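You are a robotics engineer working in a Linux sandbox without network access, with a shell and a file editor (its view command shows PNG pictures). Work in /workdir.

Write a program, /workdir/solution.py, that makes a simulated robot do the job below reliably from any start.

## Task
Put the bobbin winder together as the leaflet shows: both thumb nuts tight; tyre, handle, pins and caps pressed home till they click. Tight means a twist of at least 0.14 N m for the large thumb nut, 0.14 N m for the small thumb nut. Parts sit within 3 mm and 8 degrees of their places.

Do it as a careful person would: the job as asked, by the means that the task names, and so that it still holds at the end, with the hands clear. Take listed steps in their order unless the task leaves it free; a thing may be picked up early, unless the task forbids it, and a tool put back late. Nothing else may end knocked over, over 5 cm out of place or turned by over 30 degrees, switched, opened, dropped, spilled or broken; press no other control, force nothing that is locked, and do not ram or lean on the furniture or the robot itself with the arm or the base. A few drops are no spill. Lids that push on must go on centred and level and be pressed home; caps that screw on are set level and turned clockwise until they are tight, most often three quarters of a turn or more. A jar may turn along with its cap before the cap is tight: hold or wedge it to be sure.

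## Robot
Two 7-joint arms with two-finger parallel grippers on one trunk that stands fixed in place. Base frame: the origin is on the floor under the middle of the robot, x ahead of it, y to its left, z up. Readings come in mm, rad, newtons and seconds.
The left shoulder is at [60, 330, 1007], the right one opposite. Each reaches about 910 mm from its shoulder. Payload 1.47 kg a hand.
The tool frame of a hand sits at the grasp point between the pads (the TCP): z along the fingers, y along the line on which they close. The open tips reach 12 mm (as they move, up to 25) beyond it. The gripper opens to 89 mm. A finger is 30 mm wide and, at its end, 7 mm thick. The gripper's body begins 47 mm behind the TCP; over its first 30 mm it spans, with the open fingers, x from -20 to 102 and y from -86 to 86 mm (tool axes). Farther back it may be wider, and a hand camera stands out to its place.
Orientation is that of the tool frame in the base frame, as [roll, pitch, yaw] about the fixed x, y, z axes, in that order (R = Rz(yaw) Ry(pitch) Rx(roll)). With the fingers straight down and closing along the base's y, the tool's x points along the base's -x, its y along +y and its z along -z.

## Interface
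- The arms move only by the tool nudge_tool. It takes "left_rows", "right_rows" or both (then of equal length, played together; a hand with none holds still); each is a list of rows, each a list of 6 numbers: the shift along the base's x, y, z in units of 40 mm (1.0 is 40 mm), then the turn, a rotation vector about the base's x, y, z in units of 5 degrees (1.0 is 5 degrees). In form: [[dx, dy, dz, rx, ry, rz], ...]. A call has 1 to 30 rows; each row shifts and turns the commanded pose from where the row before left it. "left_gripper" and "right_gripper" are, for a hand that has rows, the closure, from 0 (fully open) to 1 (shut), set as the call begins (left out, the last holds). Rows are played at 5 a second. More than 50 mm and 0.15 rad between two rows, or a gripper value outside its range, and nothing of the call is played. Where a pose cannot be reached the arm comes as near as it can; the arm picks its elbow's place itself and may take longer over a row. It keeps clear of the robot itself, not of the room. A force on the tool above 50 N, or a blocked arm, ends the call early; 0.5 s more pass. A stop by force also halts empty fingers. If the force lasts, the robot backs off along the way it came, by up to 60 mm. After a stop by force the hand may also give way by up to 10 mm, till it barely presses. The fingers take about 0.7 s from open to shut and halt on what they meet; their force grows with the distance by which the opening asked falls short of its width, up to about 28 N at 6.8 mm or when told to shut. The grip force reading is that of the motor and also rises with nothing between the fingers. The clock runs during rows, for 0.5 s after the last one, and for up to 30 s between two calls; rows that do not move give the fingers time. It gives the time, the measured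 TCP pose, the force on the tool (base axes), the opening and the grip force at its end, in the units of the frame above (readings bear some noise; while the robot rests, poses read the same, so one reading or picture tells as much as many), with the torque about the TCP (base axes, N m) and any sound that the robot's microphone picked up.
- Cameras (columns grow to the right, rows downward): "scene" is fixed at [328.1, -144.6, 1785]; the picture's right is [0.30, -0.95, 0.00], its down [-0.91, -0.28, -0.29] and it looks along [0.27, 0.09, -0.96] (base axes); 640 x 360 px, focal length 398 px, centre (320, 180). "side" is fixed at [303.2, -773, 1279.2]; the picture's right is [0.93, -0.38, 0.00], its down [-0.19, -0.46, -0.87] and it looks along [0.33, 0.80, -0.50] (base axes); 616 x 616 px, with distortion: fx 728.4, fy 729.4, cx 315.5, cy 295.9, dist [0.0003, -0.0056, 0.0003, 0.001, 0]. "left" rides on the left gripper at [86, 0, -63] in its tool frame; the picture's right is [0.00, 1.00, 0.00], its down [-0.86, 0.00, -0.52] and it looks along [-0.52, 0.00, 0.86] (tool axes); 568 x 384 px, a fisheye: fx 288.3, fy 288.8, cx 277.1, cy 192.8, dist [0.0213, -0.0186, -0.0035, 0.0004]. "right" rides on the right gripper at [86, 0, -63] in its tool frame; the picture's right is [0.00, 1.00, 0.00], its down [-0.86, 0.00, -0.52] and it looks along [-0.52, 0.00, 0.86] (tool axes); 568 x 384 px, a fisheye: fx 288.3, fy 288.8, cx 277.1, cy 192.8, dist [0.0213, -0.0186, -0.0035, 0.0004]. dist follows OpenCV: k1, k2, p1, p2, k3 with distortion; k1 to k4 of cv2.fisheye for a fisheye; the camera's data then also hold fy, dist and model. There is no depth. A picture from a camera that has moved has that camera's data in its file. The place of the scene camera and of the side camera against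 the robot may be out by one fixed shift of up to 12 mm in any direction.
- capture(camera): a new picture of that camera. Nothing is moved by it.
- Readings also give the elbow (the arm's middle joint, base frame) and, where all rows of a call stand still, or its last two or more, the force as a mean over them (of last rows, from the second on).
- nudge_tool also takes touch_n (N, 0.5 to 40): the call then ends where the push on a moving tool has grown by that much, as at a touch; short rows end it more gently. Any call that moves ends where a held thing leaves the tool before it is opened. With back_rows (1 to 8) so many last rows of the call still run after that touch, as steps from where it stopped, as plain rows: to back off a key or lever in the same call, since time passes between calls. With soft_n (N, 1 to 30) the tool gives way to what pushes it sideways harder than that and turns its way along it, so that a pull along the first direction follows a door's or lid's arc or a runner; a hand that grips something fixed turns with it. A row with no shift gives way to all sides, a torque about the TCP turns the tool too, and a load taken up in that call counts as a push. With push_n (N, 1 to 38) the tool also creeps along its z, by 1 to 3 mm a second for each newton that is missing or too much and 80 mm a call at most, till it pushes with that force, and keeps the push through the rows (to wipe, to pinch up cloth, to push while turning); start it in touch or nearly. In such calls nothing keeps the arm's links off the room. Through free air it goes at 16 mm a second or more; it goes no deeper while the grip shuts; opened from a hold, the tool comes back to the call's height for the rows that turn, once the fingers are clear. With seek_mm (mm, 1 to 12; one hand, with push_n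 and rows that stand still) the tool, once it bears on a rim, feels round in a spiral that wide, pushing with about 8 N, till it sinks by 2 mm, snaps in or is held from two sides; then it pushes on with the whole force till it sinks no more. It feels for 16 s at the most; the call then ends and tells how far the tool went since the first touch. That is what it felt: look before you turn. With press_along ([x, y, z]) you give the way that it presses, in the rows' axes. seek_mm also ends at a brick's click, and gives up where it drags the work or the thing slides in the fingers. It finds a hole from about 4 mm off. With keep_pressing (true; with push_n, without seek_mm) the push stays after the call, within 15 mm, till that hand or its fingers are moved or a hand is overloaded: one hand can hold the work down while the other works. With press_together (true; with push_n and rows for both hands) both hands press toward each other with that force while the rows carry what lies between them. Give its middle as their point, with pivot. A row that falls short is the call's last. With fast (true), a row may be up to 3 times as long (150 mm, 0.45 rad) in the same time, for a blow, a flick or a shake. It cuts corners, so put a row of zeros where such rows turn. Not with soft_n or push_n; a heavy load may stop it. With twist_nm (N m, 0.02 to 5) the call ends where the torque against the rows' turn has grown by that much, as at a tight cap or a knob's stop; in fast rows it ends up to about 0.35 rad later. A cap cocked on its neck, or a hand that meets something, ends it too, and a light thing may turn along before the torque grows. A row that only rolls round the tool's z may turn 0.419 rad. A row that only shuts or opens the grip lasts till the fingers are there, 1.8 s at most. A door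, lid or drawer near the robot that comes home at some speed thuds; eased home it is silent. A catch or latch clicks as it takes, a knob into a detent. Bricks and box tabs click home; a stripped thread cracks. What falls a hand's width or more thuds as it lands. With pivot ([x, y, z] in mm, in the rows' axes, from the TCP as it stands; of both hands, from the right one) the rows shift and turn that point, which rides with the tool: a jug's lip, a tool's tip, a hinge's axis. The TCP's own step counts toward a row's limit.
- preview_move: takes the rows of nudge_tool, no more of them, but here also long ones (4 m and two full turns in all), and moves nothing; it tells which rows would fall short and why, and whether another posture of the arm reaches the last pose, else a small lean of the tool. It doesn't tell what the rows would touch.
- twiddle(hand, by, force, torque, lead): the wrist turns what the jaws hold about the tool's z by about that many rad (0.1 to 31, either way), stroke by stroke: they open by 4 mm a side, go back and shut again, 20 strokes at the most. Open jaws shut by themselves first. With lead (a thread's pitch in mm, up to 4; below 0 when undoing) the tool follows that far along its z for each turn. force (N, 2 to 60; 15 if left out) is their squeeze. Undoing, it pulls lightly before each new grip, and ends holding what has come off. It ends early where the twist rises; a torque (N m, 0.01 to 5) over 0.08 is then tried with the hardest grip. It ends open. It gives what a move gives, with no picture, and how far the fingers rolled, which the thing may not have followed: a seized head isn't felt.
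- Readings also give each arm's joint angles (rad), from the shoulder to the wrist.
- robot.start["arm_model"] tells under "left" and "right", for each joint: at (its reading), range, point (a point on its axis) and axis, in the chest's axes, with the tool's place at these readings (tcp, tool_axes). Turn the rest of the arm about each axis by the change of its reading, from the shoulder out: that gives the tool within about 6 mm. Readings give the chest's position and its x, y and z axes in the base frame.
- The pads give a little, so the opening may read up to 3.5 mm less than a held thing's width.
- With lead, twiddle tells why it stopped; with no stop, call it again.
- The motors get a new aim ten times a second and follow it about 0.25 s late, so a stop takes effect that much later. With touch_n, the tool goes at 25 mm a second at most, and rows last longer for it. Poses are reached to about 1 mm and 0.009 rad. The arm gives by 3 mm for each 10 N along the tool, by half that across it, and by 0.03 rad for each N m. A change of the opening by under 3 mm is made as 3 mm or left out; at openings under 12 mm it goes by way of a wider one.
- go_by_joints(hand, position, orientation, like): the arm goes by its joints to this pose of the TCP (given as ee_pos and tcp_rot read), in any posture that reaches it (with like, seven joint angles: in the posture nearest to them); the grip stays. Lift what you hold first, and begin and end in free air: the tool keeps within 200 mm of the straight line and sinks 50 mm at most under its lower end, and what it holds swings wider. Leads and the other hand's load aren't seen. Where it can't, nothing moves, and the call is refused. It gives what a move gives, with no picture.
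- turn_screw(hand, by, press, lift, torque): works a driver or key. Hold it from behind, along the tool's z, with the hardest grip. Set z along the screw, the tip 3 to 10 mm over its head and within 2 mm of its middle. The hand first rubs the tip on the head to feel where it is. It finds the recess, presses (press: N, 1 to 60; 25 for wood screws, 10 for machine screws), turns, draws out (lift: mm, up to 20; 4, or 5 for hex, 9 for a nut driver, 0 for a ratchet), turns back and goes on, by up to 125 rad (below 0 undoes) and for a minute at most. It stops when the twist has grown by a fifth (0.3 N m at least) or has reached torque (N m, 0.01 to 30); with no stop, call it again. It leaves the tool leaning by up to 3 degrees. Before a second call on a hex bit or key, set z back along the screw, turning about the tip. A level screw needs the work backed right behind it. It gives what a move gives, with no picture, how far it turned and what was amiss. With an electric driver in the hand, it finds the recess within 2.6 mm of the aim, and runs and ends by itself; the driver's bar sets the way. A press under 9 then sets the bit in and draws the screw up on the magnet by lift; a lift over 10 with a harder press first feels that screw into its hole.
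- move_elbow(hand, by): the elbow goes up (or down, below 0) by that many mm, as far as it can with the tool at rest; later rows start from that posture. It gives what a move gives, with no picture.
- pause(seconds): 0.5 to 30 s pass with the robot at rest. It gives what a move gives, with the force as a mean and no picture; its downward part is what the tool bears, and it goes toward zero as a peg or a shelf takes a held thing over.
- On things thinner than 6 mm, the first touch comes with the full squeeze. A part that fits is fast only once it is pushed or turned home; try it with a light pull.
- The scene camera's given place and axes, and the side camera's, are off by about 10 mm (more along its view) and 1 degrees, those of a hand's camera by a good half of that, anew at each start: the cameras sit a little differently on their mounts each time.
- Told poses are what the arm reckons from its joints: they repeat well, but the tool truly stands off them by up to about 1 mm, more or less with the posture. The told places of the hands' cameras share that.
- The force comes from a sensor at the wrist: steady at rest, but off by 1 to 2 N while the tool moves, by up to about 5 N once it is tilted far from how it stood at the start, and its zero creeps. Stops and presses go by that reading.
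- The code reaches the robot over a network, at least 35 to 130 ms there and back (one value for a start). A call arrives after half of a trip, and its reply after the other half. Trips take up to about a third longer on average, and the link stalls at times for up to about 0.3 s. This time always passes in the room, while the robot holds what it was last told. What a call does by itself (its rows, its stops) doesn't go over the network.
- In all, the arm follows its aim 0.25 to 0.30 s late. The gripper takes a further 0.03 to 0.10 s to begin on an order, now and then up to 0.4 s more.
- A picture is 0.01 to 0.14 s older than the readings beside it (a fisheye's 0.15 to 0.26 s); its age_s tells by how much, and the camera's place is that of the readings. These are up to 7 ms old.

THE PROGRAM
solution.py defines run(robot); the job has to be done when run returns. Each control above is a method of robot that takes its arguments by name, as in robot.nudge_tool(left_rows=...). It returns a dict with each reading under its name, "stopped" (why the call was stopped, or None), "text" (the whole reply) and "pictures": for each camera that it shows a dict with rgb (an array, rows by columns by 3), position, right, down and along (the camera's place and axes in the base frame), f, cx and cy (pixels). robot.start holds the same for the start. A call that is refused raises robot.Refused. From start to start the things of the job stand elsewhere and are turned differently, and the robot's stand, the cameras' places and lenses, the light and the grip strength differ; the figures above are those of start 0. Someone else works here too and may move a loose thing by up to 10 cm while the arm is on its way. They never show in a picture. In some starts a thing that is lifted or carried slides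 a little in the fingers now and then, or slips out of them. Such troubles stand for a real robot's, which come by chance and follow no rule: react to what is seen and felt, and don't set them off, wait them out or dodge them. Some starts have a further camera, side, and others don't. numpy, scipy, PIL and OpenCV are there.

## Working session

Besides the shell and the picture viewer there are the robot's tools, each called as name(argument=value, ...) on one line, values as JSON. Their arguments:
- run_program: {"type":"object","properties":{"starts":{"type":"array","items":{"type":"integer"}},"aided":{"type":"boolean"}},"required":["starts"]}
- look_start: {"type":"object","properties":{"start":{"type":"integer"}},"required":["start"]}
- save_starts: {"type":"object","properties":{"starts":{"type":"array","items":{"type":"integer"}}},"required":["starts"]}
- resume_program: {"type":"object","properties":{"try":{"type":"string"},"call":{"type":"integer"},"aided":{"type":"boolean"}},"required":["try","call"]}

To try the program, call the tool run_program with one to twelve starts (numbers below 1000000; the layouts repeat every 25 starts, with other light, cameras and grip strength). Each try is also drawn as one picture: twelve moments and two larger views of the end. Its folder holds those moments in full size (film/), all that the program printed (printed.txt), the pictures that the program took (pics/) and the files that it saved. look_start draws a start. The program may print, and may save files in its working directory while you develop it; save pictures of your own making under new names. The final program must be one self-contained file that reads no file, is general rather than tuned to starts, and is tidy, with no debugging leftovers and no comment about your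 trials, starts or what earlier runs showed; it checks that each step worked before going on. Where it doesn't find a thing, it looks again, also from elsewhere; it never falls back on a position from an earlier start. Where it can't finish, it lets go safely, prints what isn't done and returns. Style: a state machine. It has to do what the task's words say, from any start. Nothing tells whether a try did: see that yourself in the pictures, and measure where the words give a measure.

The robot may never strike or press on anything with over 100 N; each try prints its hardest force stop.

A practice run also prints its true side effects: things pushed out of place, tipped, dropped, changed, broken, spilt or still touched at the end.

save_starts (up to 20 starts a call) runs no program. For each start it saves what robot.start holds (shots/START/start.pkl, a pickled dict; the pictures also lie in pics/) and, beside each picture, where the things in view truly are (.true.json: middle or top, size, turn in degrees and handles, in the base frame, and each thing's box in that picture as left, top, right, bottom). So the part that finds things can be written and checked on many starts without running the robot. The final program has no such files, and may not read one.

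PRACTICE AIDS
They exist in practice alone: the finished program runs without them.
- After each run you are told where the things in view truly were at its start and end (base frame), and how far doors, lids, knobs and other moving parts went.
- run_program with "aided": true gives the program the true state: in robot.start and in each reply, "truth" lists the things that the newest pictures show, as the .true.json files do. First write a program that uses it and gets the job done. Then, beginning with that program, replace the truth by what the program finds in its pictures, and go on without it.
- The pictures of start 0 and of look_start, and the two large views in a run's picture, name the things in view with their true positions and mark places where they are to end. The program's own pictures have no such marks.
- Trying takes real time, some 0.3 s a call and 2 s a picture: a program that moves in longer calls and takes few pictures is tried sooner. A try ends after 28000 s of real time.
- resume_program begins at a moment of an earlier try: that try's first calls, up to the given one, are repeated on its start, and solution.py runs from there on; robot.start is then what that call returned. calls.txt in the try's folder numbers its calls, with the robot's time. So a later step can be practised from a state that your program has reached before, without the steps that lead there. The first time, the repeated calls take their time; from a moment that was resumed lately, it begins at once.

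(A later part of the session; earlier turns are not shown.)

```bash
cd /workdir; ls -la . src dev; wc -l src/*.py dev/*.py; cat src/s10_geom.py src/s20_shape.py
```

```text
.:
total 36
drwxr-xr-x  8 agent agent 4096 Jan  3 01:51 .
drwxr-xr-x 22 root  root  4096 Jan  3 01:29 ..
drwxr-xr-x  3 agent agent 4096 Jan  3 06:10 dev
drwxr-xr-x  2 agent agent 4096 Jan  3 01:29 pics
drwxr-xr-x 27 agent agent 4096 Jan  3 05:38 runs
drwxr-xr-x 14 agent agent 4096 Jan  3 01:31 shots
-rw-r--r--  1 agent agent 1183 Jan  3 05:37 solution.py
drwxr-xr-x  3 agent agent 4096 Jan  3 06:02 src
drwxr-xr-x  3 agent agent 4096 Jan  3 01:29 start0

dev:
total 188
drwxr-xr-x 3 agent agent  4096 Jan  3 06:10 .
drwxr-xr-x 8 agent agent  4096 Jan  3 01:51 ..
drwxr-xr-x 2 agent agent  4096 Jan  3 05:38 __pycache__
-rw-r--r-- 1 agent agent  3460 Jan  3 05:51 aid.py
-rw-r--r-- 1 agent agent  2556 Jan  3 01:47 ba0.py
-rw-r--r-- 1 agent agent   735 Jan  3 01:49 ba1.py
-rw-r--r-- 1 agent agent  2646 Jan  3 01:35 base0.py
-rw-r--r-- 1 agent agent  1589 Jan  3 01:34 cam0.py
-rw-r--r-- 1 agent agent  2149 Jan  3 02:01 collect.py
-rw-r--r-- 1 agent agent   975 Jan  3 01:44 crops.py
-rw-r--r-- 1 agent agent   462 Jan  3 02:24 data.py
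-rw-r--r-- 1 agent agent  1857 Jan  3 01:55 dims.py
-rw-r--r-- 1 agent agent  2360 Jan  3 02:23 dims2.py
-rw-r--r-- 1 agent agent  1729 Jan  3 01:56 draw.py
-rw-r--r-- 1 agent agent  1624 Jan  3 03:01 e1.py
-rw-r--r-- 1 agent agent  2237 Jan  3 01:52 ex.py
-rw-r--r-- 1 agent agent  1189 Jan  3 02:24 feat.py
-rw-r--r-- 1 agent agent   815 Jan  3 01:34 kin0.py
-rw-r--r-- 1 agent agent 10365 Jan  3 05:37 lab.py
-rw-r--r-- 1 agent agent   803 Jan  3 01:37 mont.py
-rw-r--r-- 1 agent agent   978 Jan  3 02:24 ortho.py
-rw-r--r-- 1 agent agent  1340 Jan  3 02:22 prof.py
-rw-r--r-- 1 agent agent  2596 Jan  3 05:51 room0.pkl
-rw-r--r-- 1 agent agent  2596 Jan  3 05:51 room1.pkl
-rw-r--r-- 1 agent agent  2596 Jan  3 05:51 room10.pkl
-rw-r--r-- 1 agent agent  2596 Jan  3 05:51 room11.pkl
-rw-r--r-- 1 agent agent  2596 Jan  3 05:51 room2.pkl
-rw-r--r-- 1 agent agent  2596 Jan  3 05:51 room3.pkl
-rw-r--r-- 1 agent agent  2596 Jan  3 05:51 room4.pkl
-rw-r--r-- 1 agent agent  2596 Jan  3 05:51 room5.pkl
-rw-r--r-- 1 agent agent  2596 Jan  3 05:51 room6.pkl
-rw-r--r-- 1 agent agent  2596 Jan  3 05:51 room7.pkl
-rw-r--r-- 1 agent agent  2596 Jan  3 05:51 room8.pkl
-rw-r--r-- 1 agent agent  2596 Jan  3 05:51 room9.pkl
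-rw-r--r-- 1 agent agent  2372 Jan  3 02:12 sides.py
-rwxr-xr-x 1 agent agent    56 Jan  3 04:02 sum.sh
-rw-r--r-- 1 agent agent   293 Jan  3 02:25 t1.py
-rw-r--r-- 1 agent agent  2011 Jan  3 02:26 t2.py
-rw-r--r-- 1 agent agent  1750 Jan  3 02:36 t3.py
-rw-r--r-- 1 agent agent  1457 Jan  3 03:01 t4.py
-rw-r--r-- 1 agent agent   776 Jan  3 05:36 t5.py
-rw-r--r-- 1 agent agent  1430 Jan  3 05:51 t6.py
-rw-r--r-- 1 agent agent  1011 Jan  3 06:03 t7.py
-rw-r--r-- 1 agent agent  1370 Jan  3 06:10 t8.py
-rw-r--r-- 1 agent agent   683 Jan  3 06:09 t9.py

src:
total 100
drwxr-xr-x 3 agent agent  4096 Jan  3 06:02 .
drwxr-xr-x 8 agent agent  4096 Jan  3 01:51 ..
drwxr-xr-x 2 agent agent  4096 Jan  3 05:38 __pycache__
-rw-r--r-- 1 agent agent  3044 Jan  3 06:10 s10_geom.py
-rw-r--r-- 1 agent agent  6787 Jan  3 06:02 s20_shape.py
-rw-r--r-- 1 agent agent  5940 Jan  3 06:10 s25_parts.py
-rw-r--r-- 1 agent agent 12440 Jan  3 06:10 s30_view.py
-rw-r--r-- 1 agent agent  7149 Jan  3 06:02 s35_base.py
-rw-r--r-- 1 agent agent  4759 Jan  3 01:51 s40_kin.py
-rw-r--r-- 1 agent agent  7479 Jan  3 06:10 s45_room.py
-rw-r--r-- 1 agent agent 12014 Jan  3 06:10 s50_find.py
-rw-r--r-- 1 agent agent  6035 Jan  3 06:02 s60_arm.py
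-rw-r--r-- 1 agent agent  7286 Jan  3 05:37 s70_plan.py
   114 src/s10_geom.py
   131 src/s20_shape.py
   131 src/s25_parts.py
   246 src/s30_view.py
   151 src/s35_base.py
    99 src/s40_kin.py
   167 src/s45_room.py
   223 src/s50_find.py
   132 src/s60_arm.py
   160 src/s70_plan.py
    44 dev/aid.py
    41 dev/ba0.py
    12 dev/ba1.py
    44 dev/base0.py
    32 dev/cam0.py
    38 dev/collect.py
    15 dev/crops.py
     9 dev/data.py
    29 dev/dims.py
    35 dev/dims2.py
    25 dev/draw.py
    27 dev/e1.py
    33 dev/ex.py
    17 dev/feat.py
    16 dev/kin0.py
   133 dev/lab.py
    15 dev/mont.py
    17 dev/ortho.py
    17 dev/prof.py
    44 dev/sides.py
     5 dev/t1.py
    26 dev/t2.py
    26 dev/t3.py
    20 dev/t4.py
    11 dev/t5.py
    23 dev/t6.py
    17 dev/t7.py
    13 dev/t8.py
     9 dev/t9.py
  2347 total
import itertools
from dataclasses import dataclass, field
from enum import Enum, auto
from functools import cache, cached_property

import cv2
import numpy as np
from scipy import ndimage
from scipy.optimize import least_squares, linear_sum_assignment
from scipy.spatial.transform import Rotation

# ----------------------------------------------------------------------------
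# Geometry (mm and degrees, unless a name says otherwise)
# ----------------------------------------------------------------------------

UP = np.array([0.0, 0.0, 1.0])


def norm(v):
    return float(np.linalg.norm(v))


def unit(v):
    v = np.asarray(v, float)
    return v / (np.linalg.norm(v, axis=-1, keepdims=True) + 1e-12)


def cross(a, b):
    return np.stack([a[..., 1] * b[..., 2] - a[..., 2] * b[..., 1],
                     a[..., 2] * b[..., 0] - a[..., 0] * b[..., 2],
                     a[..., 0] * b[..., 1] - a[..., 1] * b[..., 0]], -1)


def sind(a):
    return np.sin(np.radians(a))


def cosd(a):
    return np.cos(np.radians(a))


def angle(a, b):
    return float(np.degrees(np.arctan2(norm(cross(a, b)), a @ b)))


def heading(v):
    return float(np.degrees(np.arctan2(v[1], v[0])))


def level(azimuth):
    """The level unit vector with this heading."""
    return np.array([cosd(azimuth), sind(azimuth), 0.0])


def wrap(a):
    return (a + 180.0) % 360.0 - 180.0


def turn(rotvec):
    return cv2.Rodrigues(np.radians(np.asarray(rotvec, float)))[0]


def turn_between(a, b):
    """The shortest rotation that carries direction a onto direction b."""
    axis = cross(a, b)
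    if norm(axis) < 1e-9:
        axis = across(a)[0]
    return turn(unit(axis) * angle(a, b))


def rotvec_of(rot):
    return Rotation.from_matrix(rot).as_rotvec(degrees=True)


def across(axis):
    """Two unit vectors that are square to the axis and to each other."""
    first = unit(cross(UP if abs(axis[2]) < 0.9 else level(90), axis))
    return first, cross(axis, first)


def rectangle(half, z=0.0):
    return np.c_[np.array([[1, 1], [1, -1], [-1, -1], [-1, 1]]) * half, np.full(4, z)]


def hand_frame(azimuth, lean, roll=0.0):
    """Tool axes with the fingers leaning toward the azimuth and the camera on top."""
    return turn([0, 0, azimuth]) @ turn([0, -lean, 0]) @ turn([0, 0, roll]) @ np.diag([1.0, -1.0, -1.0])


@dataclass
class Pose:
    p: np.ndarray
    rot: np.ndarray

    def out(self, local):
        return np.asarray(local) @ self.rot.T + self.p

    def into(self, world):
        return (np.asarray(world) - self.p) @ self.rot

    def __matmul__(self, other):
        return Pose(self.out(other.p), self.rot @ other.rot)

    def inverse(self):
        return Pose(-self.p @ self.rot, self.rot.T)

    def shifted(self, by):
        return Pose(self.p + by, self.rot)

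    def turned(self, rot, about):
        return Pose(about + rot @ (self.p - about), rot @ self.rot)

    def toward(self, other, share):
        return Pose(self.p + share * (other.p - self.p), turn(share * rotvec_of(other.rot @ self.rot.T)) @ self.rot)
from s10_geom import *
# ----------------------------------------------------------------------------
# Turned shapes
# ----------------------------------------------------------------------------


class Shape:
    """A turned body, given by its profile: (radius, height) corners from the foot's bore outward, up and back in.

    Points in the shape's own frame have z along its axis and their origin at half its height.
    """

    CELL = 0.1

    def __init__(self, profile):
        corners = np.array(profile, float)
        self.height = corners[:, 1].max()
        self.radius = corners[:, 0].max()
        self.size = float(np.hypot(self.radius, self.height / 2))
        self.corners = corners - [0, self.height / 2]
        self.next = np.roll(self.corners, -1, 0)
        side = self.next - self.corners
        self.length = np.linalg.norm(side, axis=1)
        self.normal = np.c_[side[:, 1], -side[:, 0]] / self.length[:, None]
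        self.real = np.maximum(self.corners[:, 0], self.next[:, 0]) > 0
        grid = np.zeros((int(self.height / self.CELL) + 5, int(self.radius / self.CELL) + 5), np.uint8)
        cv2.fillPoly(grid, [np.round(corners / self.CELL + [0, 2]).astype(np.int32)], 1)
        self.solid = cv2.erode(grid, np.ones((3, 3), np.uint8)) > 0
        self.outlines = {}

    def seen(self, points, eye):
        """Which of these points on the surface the body does not hide from the eye."""
        steps = np.r_[0.4, np.arange(0.8, 2 * self.size, 0.8)]
        path = points[:, None] + unit(eye - points)[:, None] * steps[:, None]
        col = np.minimum(np.hypot(path[..., 0], path[..., 1]) / self.CELL, self.solid.shape[1] - 1).astype(int)
        row = np.clip((path[..., 2] + self.height / 2) / self.CELL + 2.5, 0, self.solid.shape[0] - 1).astype(int)
        return ~self.solid[row, col].any(1)

    def outline(self, polar, distance):
        """Points, tangents and weights of the edges that an eye in the x-z plane sees."""
        key = (int(round(polar / 3)), int(round(np.log(distance) / 0.2)))
        if key not in self.outlines:
            eye = np.exp(0.2 * key[1]) * np.array([sind(3 * key[0] + 0.1), 0, cosd(3 * key[0] + 0.1)])
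            pieces = [*self._rims(eye), *self._flanks(eye)]
            points, tangents, weights = (np.concatenate(column) for column in zip(*pieces))
            keep = weights > 0
            keep[keep] = self.seen(points[keep], eye)
            self.outlines[key] = points[keep], tangents[keep], weights[keep]
        return self.outlines[key]

    def _rims(self, eye):
        for i, (r, z) in enumerate(self.corners):
            if r == 0:
                continue
            count = int(np.clip(2.2 * r, 10, 48))
            a = (np.arange(count) + 0.5) * 2 * np.pi / count
            radial = np.c_[np.cos(a), np.sin(a), np.zeros(count)]
            points, tangents = radial * r + z * UP, cross(UP, radial)
            sight = unit(eye - points)
            before, after = self.normal[i - 1], self.normal[i]
            facing = [((radial * n[0] + n[1] * UP) * sight).sum(1) > 0 for n in (before, after)]
            convex = before[0] * after[1] - before[1] * after[0] > 0
            crease = 0.5 * (before @ after < cosd(30))
            weight = np.where(facing[0] != facing[1], 1.0 * convex, crease * facing[0])
            yield points, tangents, weight * np.linalg.norm(cross(tangents, sight), axis=1) * 2 * np.pi * r / count

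    def _flanks(self, eye):
        for a, b, n, length in zip(self.corners, self.next, self.normal, self.length):
            if n[0] < 0.2 or length < 1.2:
                continue
            cosine = (n @ a - n[1] * eye[2]) / (n[0] * eye[0])
            if abs(cosine) < 1:
                count = int(np.ceil(length / 2.8))
                rz = a + (b - a) * ((np.arange(count) + 0.5) / count)[:, None]
                for sign in (1, -1):
                    plane = np.array([[cosine, sign * np.sqrt(1 - cosine ** 2), 0], UP])
                    points, tangents = rz @ plane, np.tile((b - a) / length @ plane, (count, 1))
                    shown = np.linalg.norm(cross(tangents, unit(eye - points)), axis=1)
                    yield points, tangents, shown * length / count

    def edges(self, centre, axis, eye):
        """The outline in the base frame."""
        sight = eye - centre
        first = unit(sight - (sight @ axis) * axis + 1e-6)
        frame = np.array([first, cross(axis, first), axis])
        points, tangents, weights = self.outline(angle(sight, axis), norm(sight))
        return centre + points @ frame, tangents @ frame, weights

    def girth(self, heights, margin):
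        """The outer radius at these heights, with a margin all round."""
        radii = (self.solid * np.arange(self.solid.shape[1])).max(1) * self.CELL + margin
        inside = np.abs(heights) < self.height / 2 + margin
        return inside * radii[np.clip((heights + self.height / 2) / self.CELL + 2, 4, len(radii) - 6).astype(int)]

    def depth(self, axis):
        """How far the lowest point lies under the middle."""
        slope = np.sqrt(max(1 - axis[2] ** 2, 0))
        return float((self.corners[:, 0] * slope - self.corners[:, 1] * axis[2]).max())

    @cached_property
    def balance(self):
        """The height of the centre of mass over the middle."""
        masses = self.solid @ np.arange(self.solid.shape[1])
        return float(masses @ (np.arange(len(masses)) - 2) / masses.sum() * self.CELL - self.height / 2)

    @cached_property
    def rests(self):
        """The tilts of the axis at which the body can lie on level ground."""
        hull = cv2.convexHull(np.r_[self.corners, self.corners * [-1, 1]].astype(np.float32))[:, 0].astype(float)
        tilts = []
        for a, b in zip(hull, np.roll(hull, -1, 0)):
            side = unit(b - a)
            margin = min(side @ ([0, self.balance] - a), side @ (b - [0, self.balance]))
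            if side[1] >= 0 and margin > 1.5:
                tilts.append(float(np.degrees(np.arctan2(abs(side[1]), side[0]))))
        return sorted(tilts)

    @cached_property
    def skin(self):
        """Points all over the surface, close enough for a millimetre grid."""
        rings = []
        for a, b, length in zip(self.corners[self.real], self.next[self.real], self.length[self.real]):
            for r, z in np.linspace(a, b, int(np.ceil(length / 0.7)), endpoint=False):
                around = np.linspace(0, 2 * np.pi, int(2 * np.pi * r / 0.7) + 1, endpoint=False)
                rings.append(np.c_[r * np.cos(around), r * np.sin(around), np.full(len(around), z)])
        return np.concatenate(rings)


def place(points, centre, axis):
    """Points of a shape's own frame in the base frame."""
    return centre + points @ np.array([*across(axis), axis])
```

```bash
cd /workdir; cat src/s25_parts.py src/s30_view.py
```

```text
from s20_shape import *
# ----------------------------------------------------------------------------
# The kit
# ----------------------------------------------------------------------------


class Colour(Enum):
    """The logarithms of red and of blue over green, against the black of the base, and how much they vary."""

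    STEEL = (0.0, -0.02, 0.14)
    CREAM = (-0.02, -0.06, 0.12)
    DARK = (-0.05, 0.07, 0.19)
    BRASS = (0.22, -0.75, 0.25)
    RED = (0.98, -0.04, 0.28)
    ORANGE = (0.52, -0.29, 0.13)
    BEECH = (0.40, -0.34, 0.11)
    BOARD = (0.25, -0.26, 0.13)
    GREEN = (-0.73, -0.41, 0.25)
    BLUE = (-0.24, 0.61, 0.25)

    def likeness(self, hue):
        return np.exp(-0.5 * ((hue - np.float32(self.value[:2])) ** 2).sum(-1) / self.value[2] ** 2)


@dataclass(eq=False)
class Kind:
    """A kind of part: its shape, the stretch of its height that may be gripped, and its colours."""

    name: str
    shape: Shape
    band: tuple
    colours: tuple
    reversible: bool = False
    push_face: tuple = None     # height of the face that is pressed, and the opening of the jaws for it


def mirrored(half, height):
    """A profile whose upper half mirrors this lower half."""
    return Shape(half + [(r, height - z) for r, z in reversed(half)])


def rod(radius, height, chamfer):
    return Shape([(0, 0), (radius, 0), (radius, height - chamfer), (radius - chamfer, height), (0, height)])


def tube(bore, radius, height):
    return mirrored([(bore, 0), (radius, 0)], height)


SPACER = Kind('spacer', tube(4.3, 9.9, 10), (0.7, 9.3), (Colour.BRASS,), True)
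SPINDLE = Kind('bobbin spindle', Shape([(4.4, 0), (13, 0), (13, 2), (10, 2), (10, 19.7), (8.5, 21.2), (2.4, 21.2),
                                        (2.4, 42.2), (1.7, 43), (0, 43), (0, 17), (4.4, 17)]), (4, 19.7), (Colour.STEEL,))
TYRE = Kind('rubber tyre', mirrored([(10.1, 0), (13.8, 0), (15, 2.2)], 9), (2.2, 6.8), (Colour.ORANGE,), True, (9, 22))
WHEEL = Kind('drive wheel', Shape([(4.2, 0), (10, 0), (10, 1), (44, 1), (45, 2), (45, 11), (44, 12), (14.8, 12),
                                   (14.8, 24), (4.2, 24)]), (14, 24), (Colour.RED,))
LARGE_NUT = Kind('large thumb nut', Shape([(3.8, 0), (8, 0), (8, 4), (12.9, 4), (12.9, 14), (3.8, 14)]),
                 (4, 14), (Colour.STEEL,))
HANDLE = Kind('crank handle', Shape([(2.8, 0), (8, 0), (8, 13.5), (9, 26), (8, 33), (4, 36), (0, 36), (0, 15),
                                     (2.8, 15)]), (17, 31), (Colour.BEECH,), False, (36, 0))
DISC = Kind('tension disc', mirrored([(3.6, 0), (6, 0), (13, 1.3)], 5), (1.3, 3.7), (Colour.STEEL,), True)
SPRING = Kind('tension spring', tube(4.7, 6.5, 12), (0, 12), (Colour.DARK,), True)
SMALL_NUT = Kind('small thumb nut', Shape([(3.1, 0), (7, 0), (7, 3.3), (10.8, 3.3), (10.8, 13), (3.1, 13)]),
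                 (3.3, 13), (Colour.BRASS,))
SPOOL_PIN = Kind('spool pin', Shape([(0, 0), (1.8, 0), (2.5, 0.8), (2.5, 12), (11, 12), (11, 22), (2.5, 22),
                                     (2.5, 78), (1.7, 79), (0, 79)]), (12, 22), (Colour.STEEL,), False, (22, 9))
GUIDE = Kind('thread guide', Shape([(0, 0), (1.5, 0), (2.2, 0.8), (2.2, 11.7), (7, 11.7), (7, 26.7), (2.8, 29.2),
                                    (2.8, 33.7), (4, 33.7), (7, 36.2), (4.8, 40.2), (7, 44.2), (4.5, 47.7),
                                    (0, 47.7)]), (11.7, 26.7), (Colour.BRASS, Colour.CREAM), False, (47.7, 0))
FELT = Kind('felt pad', tube(3.9, 16.8, 4), (0, 4), (Colour.GREEN,), True)
BOBBIN = Kind('brass bobbin', mirrored([(2.9, 0), (10, 0), (10, 0.8), (3.7, 0.8)], 12), (0, 12), (Colour.BRASS,), True)
SPOOL = Kind('cotton spool', mirrored([(3.4, 0), (14.1, 0), (14.1, 3.2), (13.1, 3.2)], 43), (28, 43),
             (Colour.CREAM, Colour.BRASS), True)
BOBBIN_CAP = Kind('bobbin cap', Shape([(2.6, 0), (8, 0), (8, 11.7), (5, 15), (0, 15), (0, 10), (2.6, 10)]),
                  (0, 11.7), (Colour.BLUE,), False, (15, 0))
SPOOL_CAP = Kind('spool cap', Shape([(2.6, 0), (13.1, 0), (13.1, 10.4), (0, 10.4), (0, 8), (2.6, 8)]),
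                 (0, 10.4), (Colour.CREAM,), False, (10.4, 0))

CRANK_PIN = rod(2.5, 14, 0.7)
CRANK_RADIUS = 33.0
WHEEL_FACE = 12.0

# What stands on the base, in the frame of its top.
WHEEL_POST, SPINDLE_POST, TENSION_POST = (0.0, -60.0), (0.1, 0.6), (-32.0, 58.0)
GUIDE_SOCKET, SPOOL_SOCKET = (40.0, 40.0), (30.0, 92.0)
FIXTURES = {
    WHEEL_POST: rod(4, 47.2, 1.2),
    SPINDLE_POST: rod(4, 25.6, 1.2),
    TENSION_POST: Shape([(0, 0), (8.8, 0), (8.8, 10), (3, 10), (3, 42.4), (2.1, 43.4), (0, 43.4)]),
    GUIDE_SOCKET: Shape([(2.6, 0), (7, 0), (7, 11.6), (6.4, 12.2), (2.6, 12.2)]),
    SPOOL_SOCKET: Shape([(3.1, 0), (9, 0), (9, 11.5), (8.4, 12.1), (3.1, 12.1)]),
}


class Finish(Enum):
    REST = auto()
    CLICK = auto()
    SCREW = auto()


@dataclass(eq=False)
class Step:
    """Where a part goes: the heights of its foot over the base as it first meets its place, and when it is home."""

    kind: Kind
    post: tuple
    entry: float
    seat: float
    finish: Finish = Finish.REST


LEAFLET = (
    Step(SPACER, SPINDLE_POST, 25.6, 0),
    Step(SPACER, WHEEL_POST, 47.2, 0),
    Step(SPINDLE, SPINDLE_POST, 25.6, 10),
    Step(TYRE, SPINDLE_POST, 31.2, 12, Finish.CLICK),
    Step(WHEEL, WHEEL_POST, 47.2, 10),
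    Step(LARGE_NUT, WHEEL_POST, 47.2, 34, Finish.SCREW),
    Step(HANDLE, None, 36, 22, Finish.CLICK),
    Step(DISC, TENSION_POST, 43.4, 10),
    Step(DISC, TENSION_POST, 43.4, 15),
    Step(SPRING, TENSION_POST, 43.4, 20),
    Step(SMALL_NUT, TENSION_POST, 43.4, 32, Finish.SCREW),
    Step(SPOOL_PIN, SPOOL_SOCKET, 12.1, 0, Finish.CLICK),
    Step(GUIDE, GUIDE_SOCKET, 12.2, 0.5, Finish.CLICK),
    Step(FELT, SPOOL_SOCKET, 79, 22),
    Step(BOBBIN, SPINDLE_POST, 53, 31.2),
    Step(SPOOL, SPOOL_SOCKET, 79, 26),
    Step(BOBBIN_CAP, SPINDLE_POST, 53, 43.2, Finish.CLICK),
    Step(SPOOL_CAP, SPOOL_SOCKET, 79, 69, Finish.CLICK),
)
KINDS = tuple(dict.fromkeys(step.kind for step in LEAFLET))
from s25_parts import *
# ----------------------------------------------------------------------------
# Pictures
# ----------------------------------------------------------------------------

OPEN = 88.8
GLARE = 205


def tip_reach(width):
    """How far the finger tips reach beyond the TCP at this opening (the fingers swing on 55 mm links)."""
    return float(np.sqrt(55.0 ** 2 - (35.465 - (OPEN - width) / 2) ** 2) - 30.0)


def box_corners(x, y, z):
    return np.array(list(itertools.product(x, y, z)), float)


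def sample(image, uv):
    """The image at these pixel places (an array of at least two dimensions, then 2)."""
    uv = uv.astype(np.float32)
    flat = uv.reshape(-1, uv.shape[-2], 2)
    values = cv2.remap(image, flat[..., 0], flat[..., 1], cv2.INTER_LINEAR)
    return values.reshape(uv.shape[:-1] + image.shape[2:])


def hue_of(rgb):
    tone = np.log(np.asarray(rgb, np.float32) + 8)
    return tone[..., ::2] - tone[..., 1:2]


class View:
    """A picture with its camera's model; for a hand's camera also with the tool's pose and opening."""

    def __init__(self, picture, tool=None, width=OPEN):
        self.rgb = np.ascontiguousarray(picture['rgb'])
        left, _, right = np.linalg.svd(np.array([picture['right'], picture['down'], picture['along']], float).T)
        self.told = self.eye = Pose(np.array(picture['position'], float), left @ right)
        self.focal = np.array([picture['f'], picture.get('fy', picture['f'])])
        self.centre = np.array([picture['cx'], picture['cy']])
        self.fisheye = picture.get('model') == 'fisheye'
        self.dist = np.array(picture['dist'][:4]) if self.fisheye else np.zeros(4)
        self.tool, self.width = tool, width
        self.cast = np.zeros(2, np.float32)
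        self.mask = None

    def correct(self, mount):
        """Applies the camera's true seat: a shift and a rotation vector in its own axes."""
        self.eye = self.told @ Pose(mount[:3], turn(mount[3:]))
        self.mask = None
        return self

    def _bend(self, theta):
        t = theta * theta
        return 1 + t * (self.dist[0] + t * (self.dist[1] + t * (self.dist[2] + t * self.dist[3])))

    def project(self, points, eye=None):
        x = (eye or self.eye).into(points)
        if not self.fisheye:
            return x[..., :2] / np.maximum(x[..., 2:], 1e-3) * self.focal + self.centre
        aside = np.hypot(x[..., 0], x[..., 1]) + 1e-9
        theta = np.minimum(np.arctan2(aside, x[..., 2]), 1.4)
        return x[..., :2] * (theta * self._bend(theta) / aside)[..., None] * self.focal + self.centre

    def usable(self):
        """Where the picture shows the room: inside the lens's circle and beside the fingers."""
        if self.mask is None:
            self.mask = np.zeros(self.rgb.shape[:2], np.uint8)
            self.mask[2:-2, 2:-2] = 255
            if self.fisheye:
                rows, cols = np.indices(self.mask.shape)
                self.mask[np.hypot(cols - self.centre[0], rows - self.centre[1]) > 1.02 * self.focal[0]] = 0
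            if self.tool is not None:
                for block in self._finger_blocks():
                    points = np.concatenate([(block + other) / 2 for other in block])
                    hull = cv2.convexHull(np.round(self.project(self.tool.out(points))).astype(np.int32))
                    cv2.fillConvexPoly(self.mask, hull, 0)
        return self.mask

    def _finger_blocks(self):
        tip, inner = tip_reach(self.width), self.width / 2
        for side in (1, -1):
            yield box_corners((-17, 17), side * (inner + np.array([-0.5, 8.5])), (tip - 42, tip + 0.5))
            yield box_corners((-14, 14), side * (inner + np.array([0, 14])), (tip - 42, tip - 5))
            yield box_corners((-19, 19), side * (inner + np.array([-1, 22])), (tip - 65, tip - 37))
            yield box_corners((-19, 19), side * (inner + np.array([-3, 45])), (tip - 75, tip - 48))

    def shows(self, points):
        uv = self.project(points)
        return sample(self.usable(), uv[None])[0] == 255


class Patch:
    """An undistorted cut-out of a view round a place, with the strength of its edges."""

    def __init__(self, view, centre, half):
        self.view, self.eye = view, view.eye.p
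        distance = norm(centre - self.eye)
        self.scale = float(np.clip(0.85 * distance / view.focal[0], 0.3, 1.0))
        self.focal = distance / self.scale
        along = unit(centre - self.eye)
        right = unit(cross(view.eye.rot[:, 1], along))
        self.axes = np.array([right, cross(along, right), along])
        self.middle = int(half / self.scale)
        grid = (np.arange(2 * self.middle + 1) - self.middle) / self.focal
        rays = along + grid[None, :, None] * right + grid[:, None, None] * self.axes[1]
        uv = view.project(self.eye + rays).astype(np.float32)
        self.rgb = cv2.remap(view.rgb, uv[..., 0], uv[..., 1], cv2.INTER_CUBIC, borderMode=cv2.BORDER_REPLICATE)
        self.valid = cv2.erode(sample(view.usable(), uv), np.ones((3, 3), np.uint8))
        soft = cv2.GaussianBlur(self.rgb.astype(np.float32), (0, 0), 0.9)
        tone = np.log(soft + 25)
        tone += 0.6 * (tone - tone.mean(2, keepdims=True))
        gx, gy = (cv2.Sobel(tone, cv2.CV_32F, *order, scale=0.125) for order in ((1, 0), (0, 1)))
        self.tensor = np.dstack([(gx * gx).mean(2), (gx * gy).mean(2), (gy * gy).mean(2)])

    def project(self, points):
        x = (points - self.eye) @ self.axes.T
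        return x[..., :2] / x[..., 2:] * self.focal + self.middle

    def ignore(self, polygons):
        for corners in polygons:
            for a, b in zip(corners, np.roll(corners, -1, 0)):
                line = np.linspace(a, b, 12)
                line = line[unit(line - self.eye) @ self.axes[2] > 0.5]
                cv2.polylines(self.valid, [np.round(self.project(line)).astype(np.int32)], False, 0, 2)

    def trace(self, points, tangents):
        """Pixel places and normals of edge points, and how a shift of each moves it along its normal (mm/mm)."""
        x = (points - self.eye) @ self.axes.T
        flat = x[:, :2] / x[:, 2:]
        t = tangents @ self.axes.T
        along = unit(t[:, :2] - flat * t[:, 2:])
        normals = np.c_[-along[:, 1], along[:, 0]]
        gain = np.c_[normals, -(normals * flat).sum(1)] @ self.axes * (self.focal * self.scale / x[:, 2:])
        return flat * self.focal + self.middle, normals, gain

    @staticmethod
    def strength(tensor, nx, ny):
        """Contrast across an edge with this normal, less that along it."""
        normal = tensor[..., 0] * nx * nx + 2 * tensor[..., 1] * nx * ny + tensor[..., 2] * ny * ny
        tangent = tensor[..., 0] + tensor[..., 2] - normal
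        return np.maximum(np.sqrt(np.maximum(normal, 0)) - 0.8 * np.sqrt(np.maximum(tangent, 0)), 0)

    @staticmethod
    def belief(strength):
        """From 0 for grain to 1 for a clear edge."""
        return strength ** 2 / (strength ** 2 + 0.035 ** 2)

    @cached_property
    def votes(self):
        """For eight directions of its normal: what an outline gains by passing near each pixel."""
        kernel = np.ones((2 * int(1.2 / self.scale) + 1,) * 2, np.uint8)
        layers = [self.belief(self.strength(self.tensor, cosd(a), sind(a))) for a in 22.5 * np.arange(8)]
        layers = [0.5 * layer + 0.5 * cv2.blur(cv2.dilate(layer, kernel), (3, 3)) for layer in layers]
        return ((np.array(layers) - 0.3) * (self.valid > 0)).astype(np.float32)

    def nearest_edges(self, uv, normals, reach):
        """Offset (mm along the normal) of the best edge within reach of each point, and the belief in it."""
        steps = np.arange(-int(reach / self.scale) - 2, int(reach / self.scale) + 2.1, 0.7)
        steps -= steps.mean()
        line = sample(self.tensor, uv[:, None] + normals[:, None] * steps[:, None])
        value = self.strength(line, normals[:, :1], normals[:, 1:])
        before, here, after = value[:, :-2], value[:, 1:-1], value[:, 2:]
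        offset = (steps[1:-1] + 0.35 * (before - after) / np.minimum(before - 2 * here + after, -1e-9)) * self.scale
        belief = np.where((here >= before) & (here > after), self.belief(here), 0)
        best = (belief * here ** 0.3 * np.exp(-np.minimum((offset / reach) ** 2 * 1.5, 30))).argmax(1)
        rows = np.arange(len(uv))
        return np.clip(offset[rows, best], -2 * reach, 2 * reach), belief[rows, best]


# ----------------------------------------------------------------------------
# Fitting a shape to the edges in some patches
# ----------------------------------------------------------------------------


@dataclass
class Fit:
    centre: np.ndarray
    axis: np.ndarray
    match: float = 0.0      # share of the expected outline that the pictures show
    evidence: float = 0.0   # length of outline found, less a charge for what is missing


def edge_terms(shape, patches, centre, axis, reach):
    """For every usable outline point: offset to the edge, belief, weight, and gains for a shift and a turn."""
    columns = []
    for patch in patches:
        points, tangents, weights = shape.edges(centre, axis, patch.eye)
        uv, normals, gain = patch.trace(points, tangents)
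        offset, belief = patch.nearest_edges(uv, normals, reach)
        weights = weights * (sample(patch.valid, uv[None])[0] == 255)
        slack = np.full(len(uv), max(0.75 * patch.scale, 0.35))
        columns.append((offset, belief, weights, slack, np.c_[gain, cross(points - centre, gain)]))
    return [np.concatenate(column) for column in zip(*columns)]


def judge(shape, patches, centre, axis):
    offset, belief, weights, slack, _ = edge_terms(shape, patches, centre, axis, 1.0)
    found = weights @ (belief * np.exp(-0.5 * (offset / slack) ** 2))
    return Fit(centre, axis, found / (weights.sum() + 10), (found - 0.3 * weights.sum()) / len(patches))


def refine(shape, patches, start, reaches=(2.5, 1.8, 1.2, 1.0, 0.8), spread=(4.0, 4.0, 4.0), lean=15.0, frame=None):
    """Draws the shape onto the nearest edges. spread (mm, in the frame's axes) and lean tell how sure the start is."""
    centre, axis = start.centre, start.axis
    frame = np.eye(3) if frame is None else frame
    for reach in reaches:
        offset, belief, weights, slack, gain = edge_terms(shape, patches, centre, axis, reach)
        sides = np.array(across(axis))
        rows = np.c_[gain[:, :3], gain[:, 3:] @ sides.T]
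        prior = np.zeros((5, 5))
        prior[:3, :3] = frame @ np.diag(np.array(spread) ** -2.0) @ frame.T
        prior[3:, 3:] = np.eye(2) / np.radians(lean) ** 2
        back = np.r_[start.centre - centre, sides @ cross(axis, start.axis)]
        step = np.zeros(5)
        for _ in range(3):
            trust = 0.3 * weights * belief / slack ** 2 / (1 + ((offset - rows @ step) / (0.45 * reach)) ** 2) ** 2
            step = np.linalg.solve(rows.T * trust @ rows + prior, rows.T @ (trust * offset) + prior @ back)
        centre, axis = centre + step[:3], unit(axis + cross(step[3:] @ sides, axis))
    return judge(shape, patches, centre, axis)


def scan(shape, patches, centres, axis):
    """A rough score for the shape at each of these centres, which lie close together."""
    middle, scores = centres.mean(0), 0
    for patch in patches:
        points, tangents, weights = shape.edges(middle, axis, patch.eye)
        uv, normals, _ = patch.trace(points, tangents)
        layer = np.round(np.arctan2(normals[:, 1], normals[:, 0]) * 8 / np.pi).astype(int) % 8
        strides = np.array([1, patch.votes.shape[2]])
        cells = layer * patch.votes[0].size + np.round(uv).astype(int) @ strides
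        shifts = np.round(patch.project(centres) - patch.project(middle)).astype(int) @ strides
        scores = scores + patch.votes.take(shifts[:, None] + cells, mode='clip') @ weights.astype(np.float32)
    return scores


def colour_share(kind, patches, fit):
    """The share of the body's picture that has the colours of its kind."""
    points = place(kind.shape.skin[::max(len(kind.shape.skin) // 400, 1)], fit.centre, fit.axis)
    shares = [np.zeros(1)]
    for patch in patches:
        uv = patch.project(points)[None]
        rgb = sample(patch.rgb, uv)[sample(patch.valid, uv) == 255]
        likeness = [colour.likeness(hue_of(rgb) - patch.view.cast) for colour in kind.colours]
        shares.append(np.max([0.5 * (rgb.min(1) > GLARE)] + likeness, 0))
    return float(np.concatenate(shares).mean())
```

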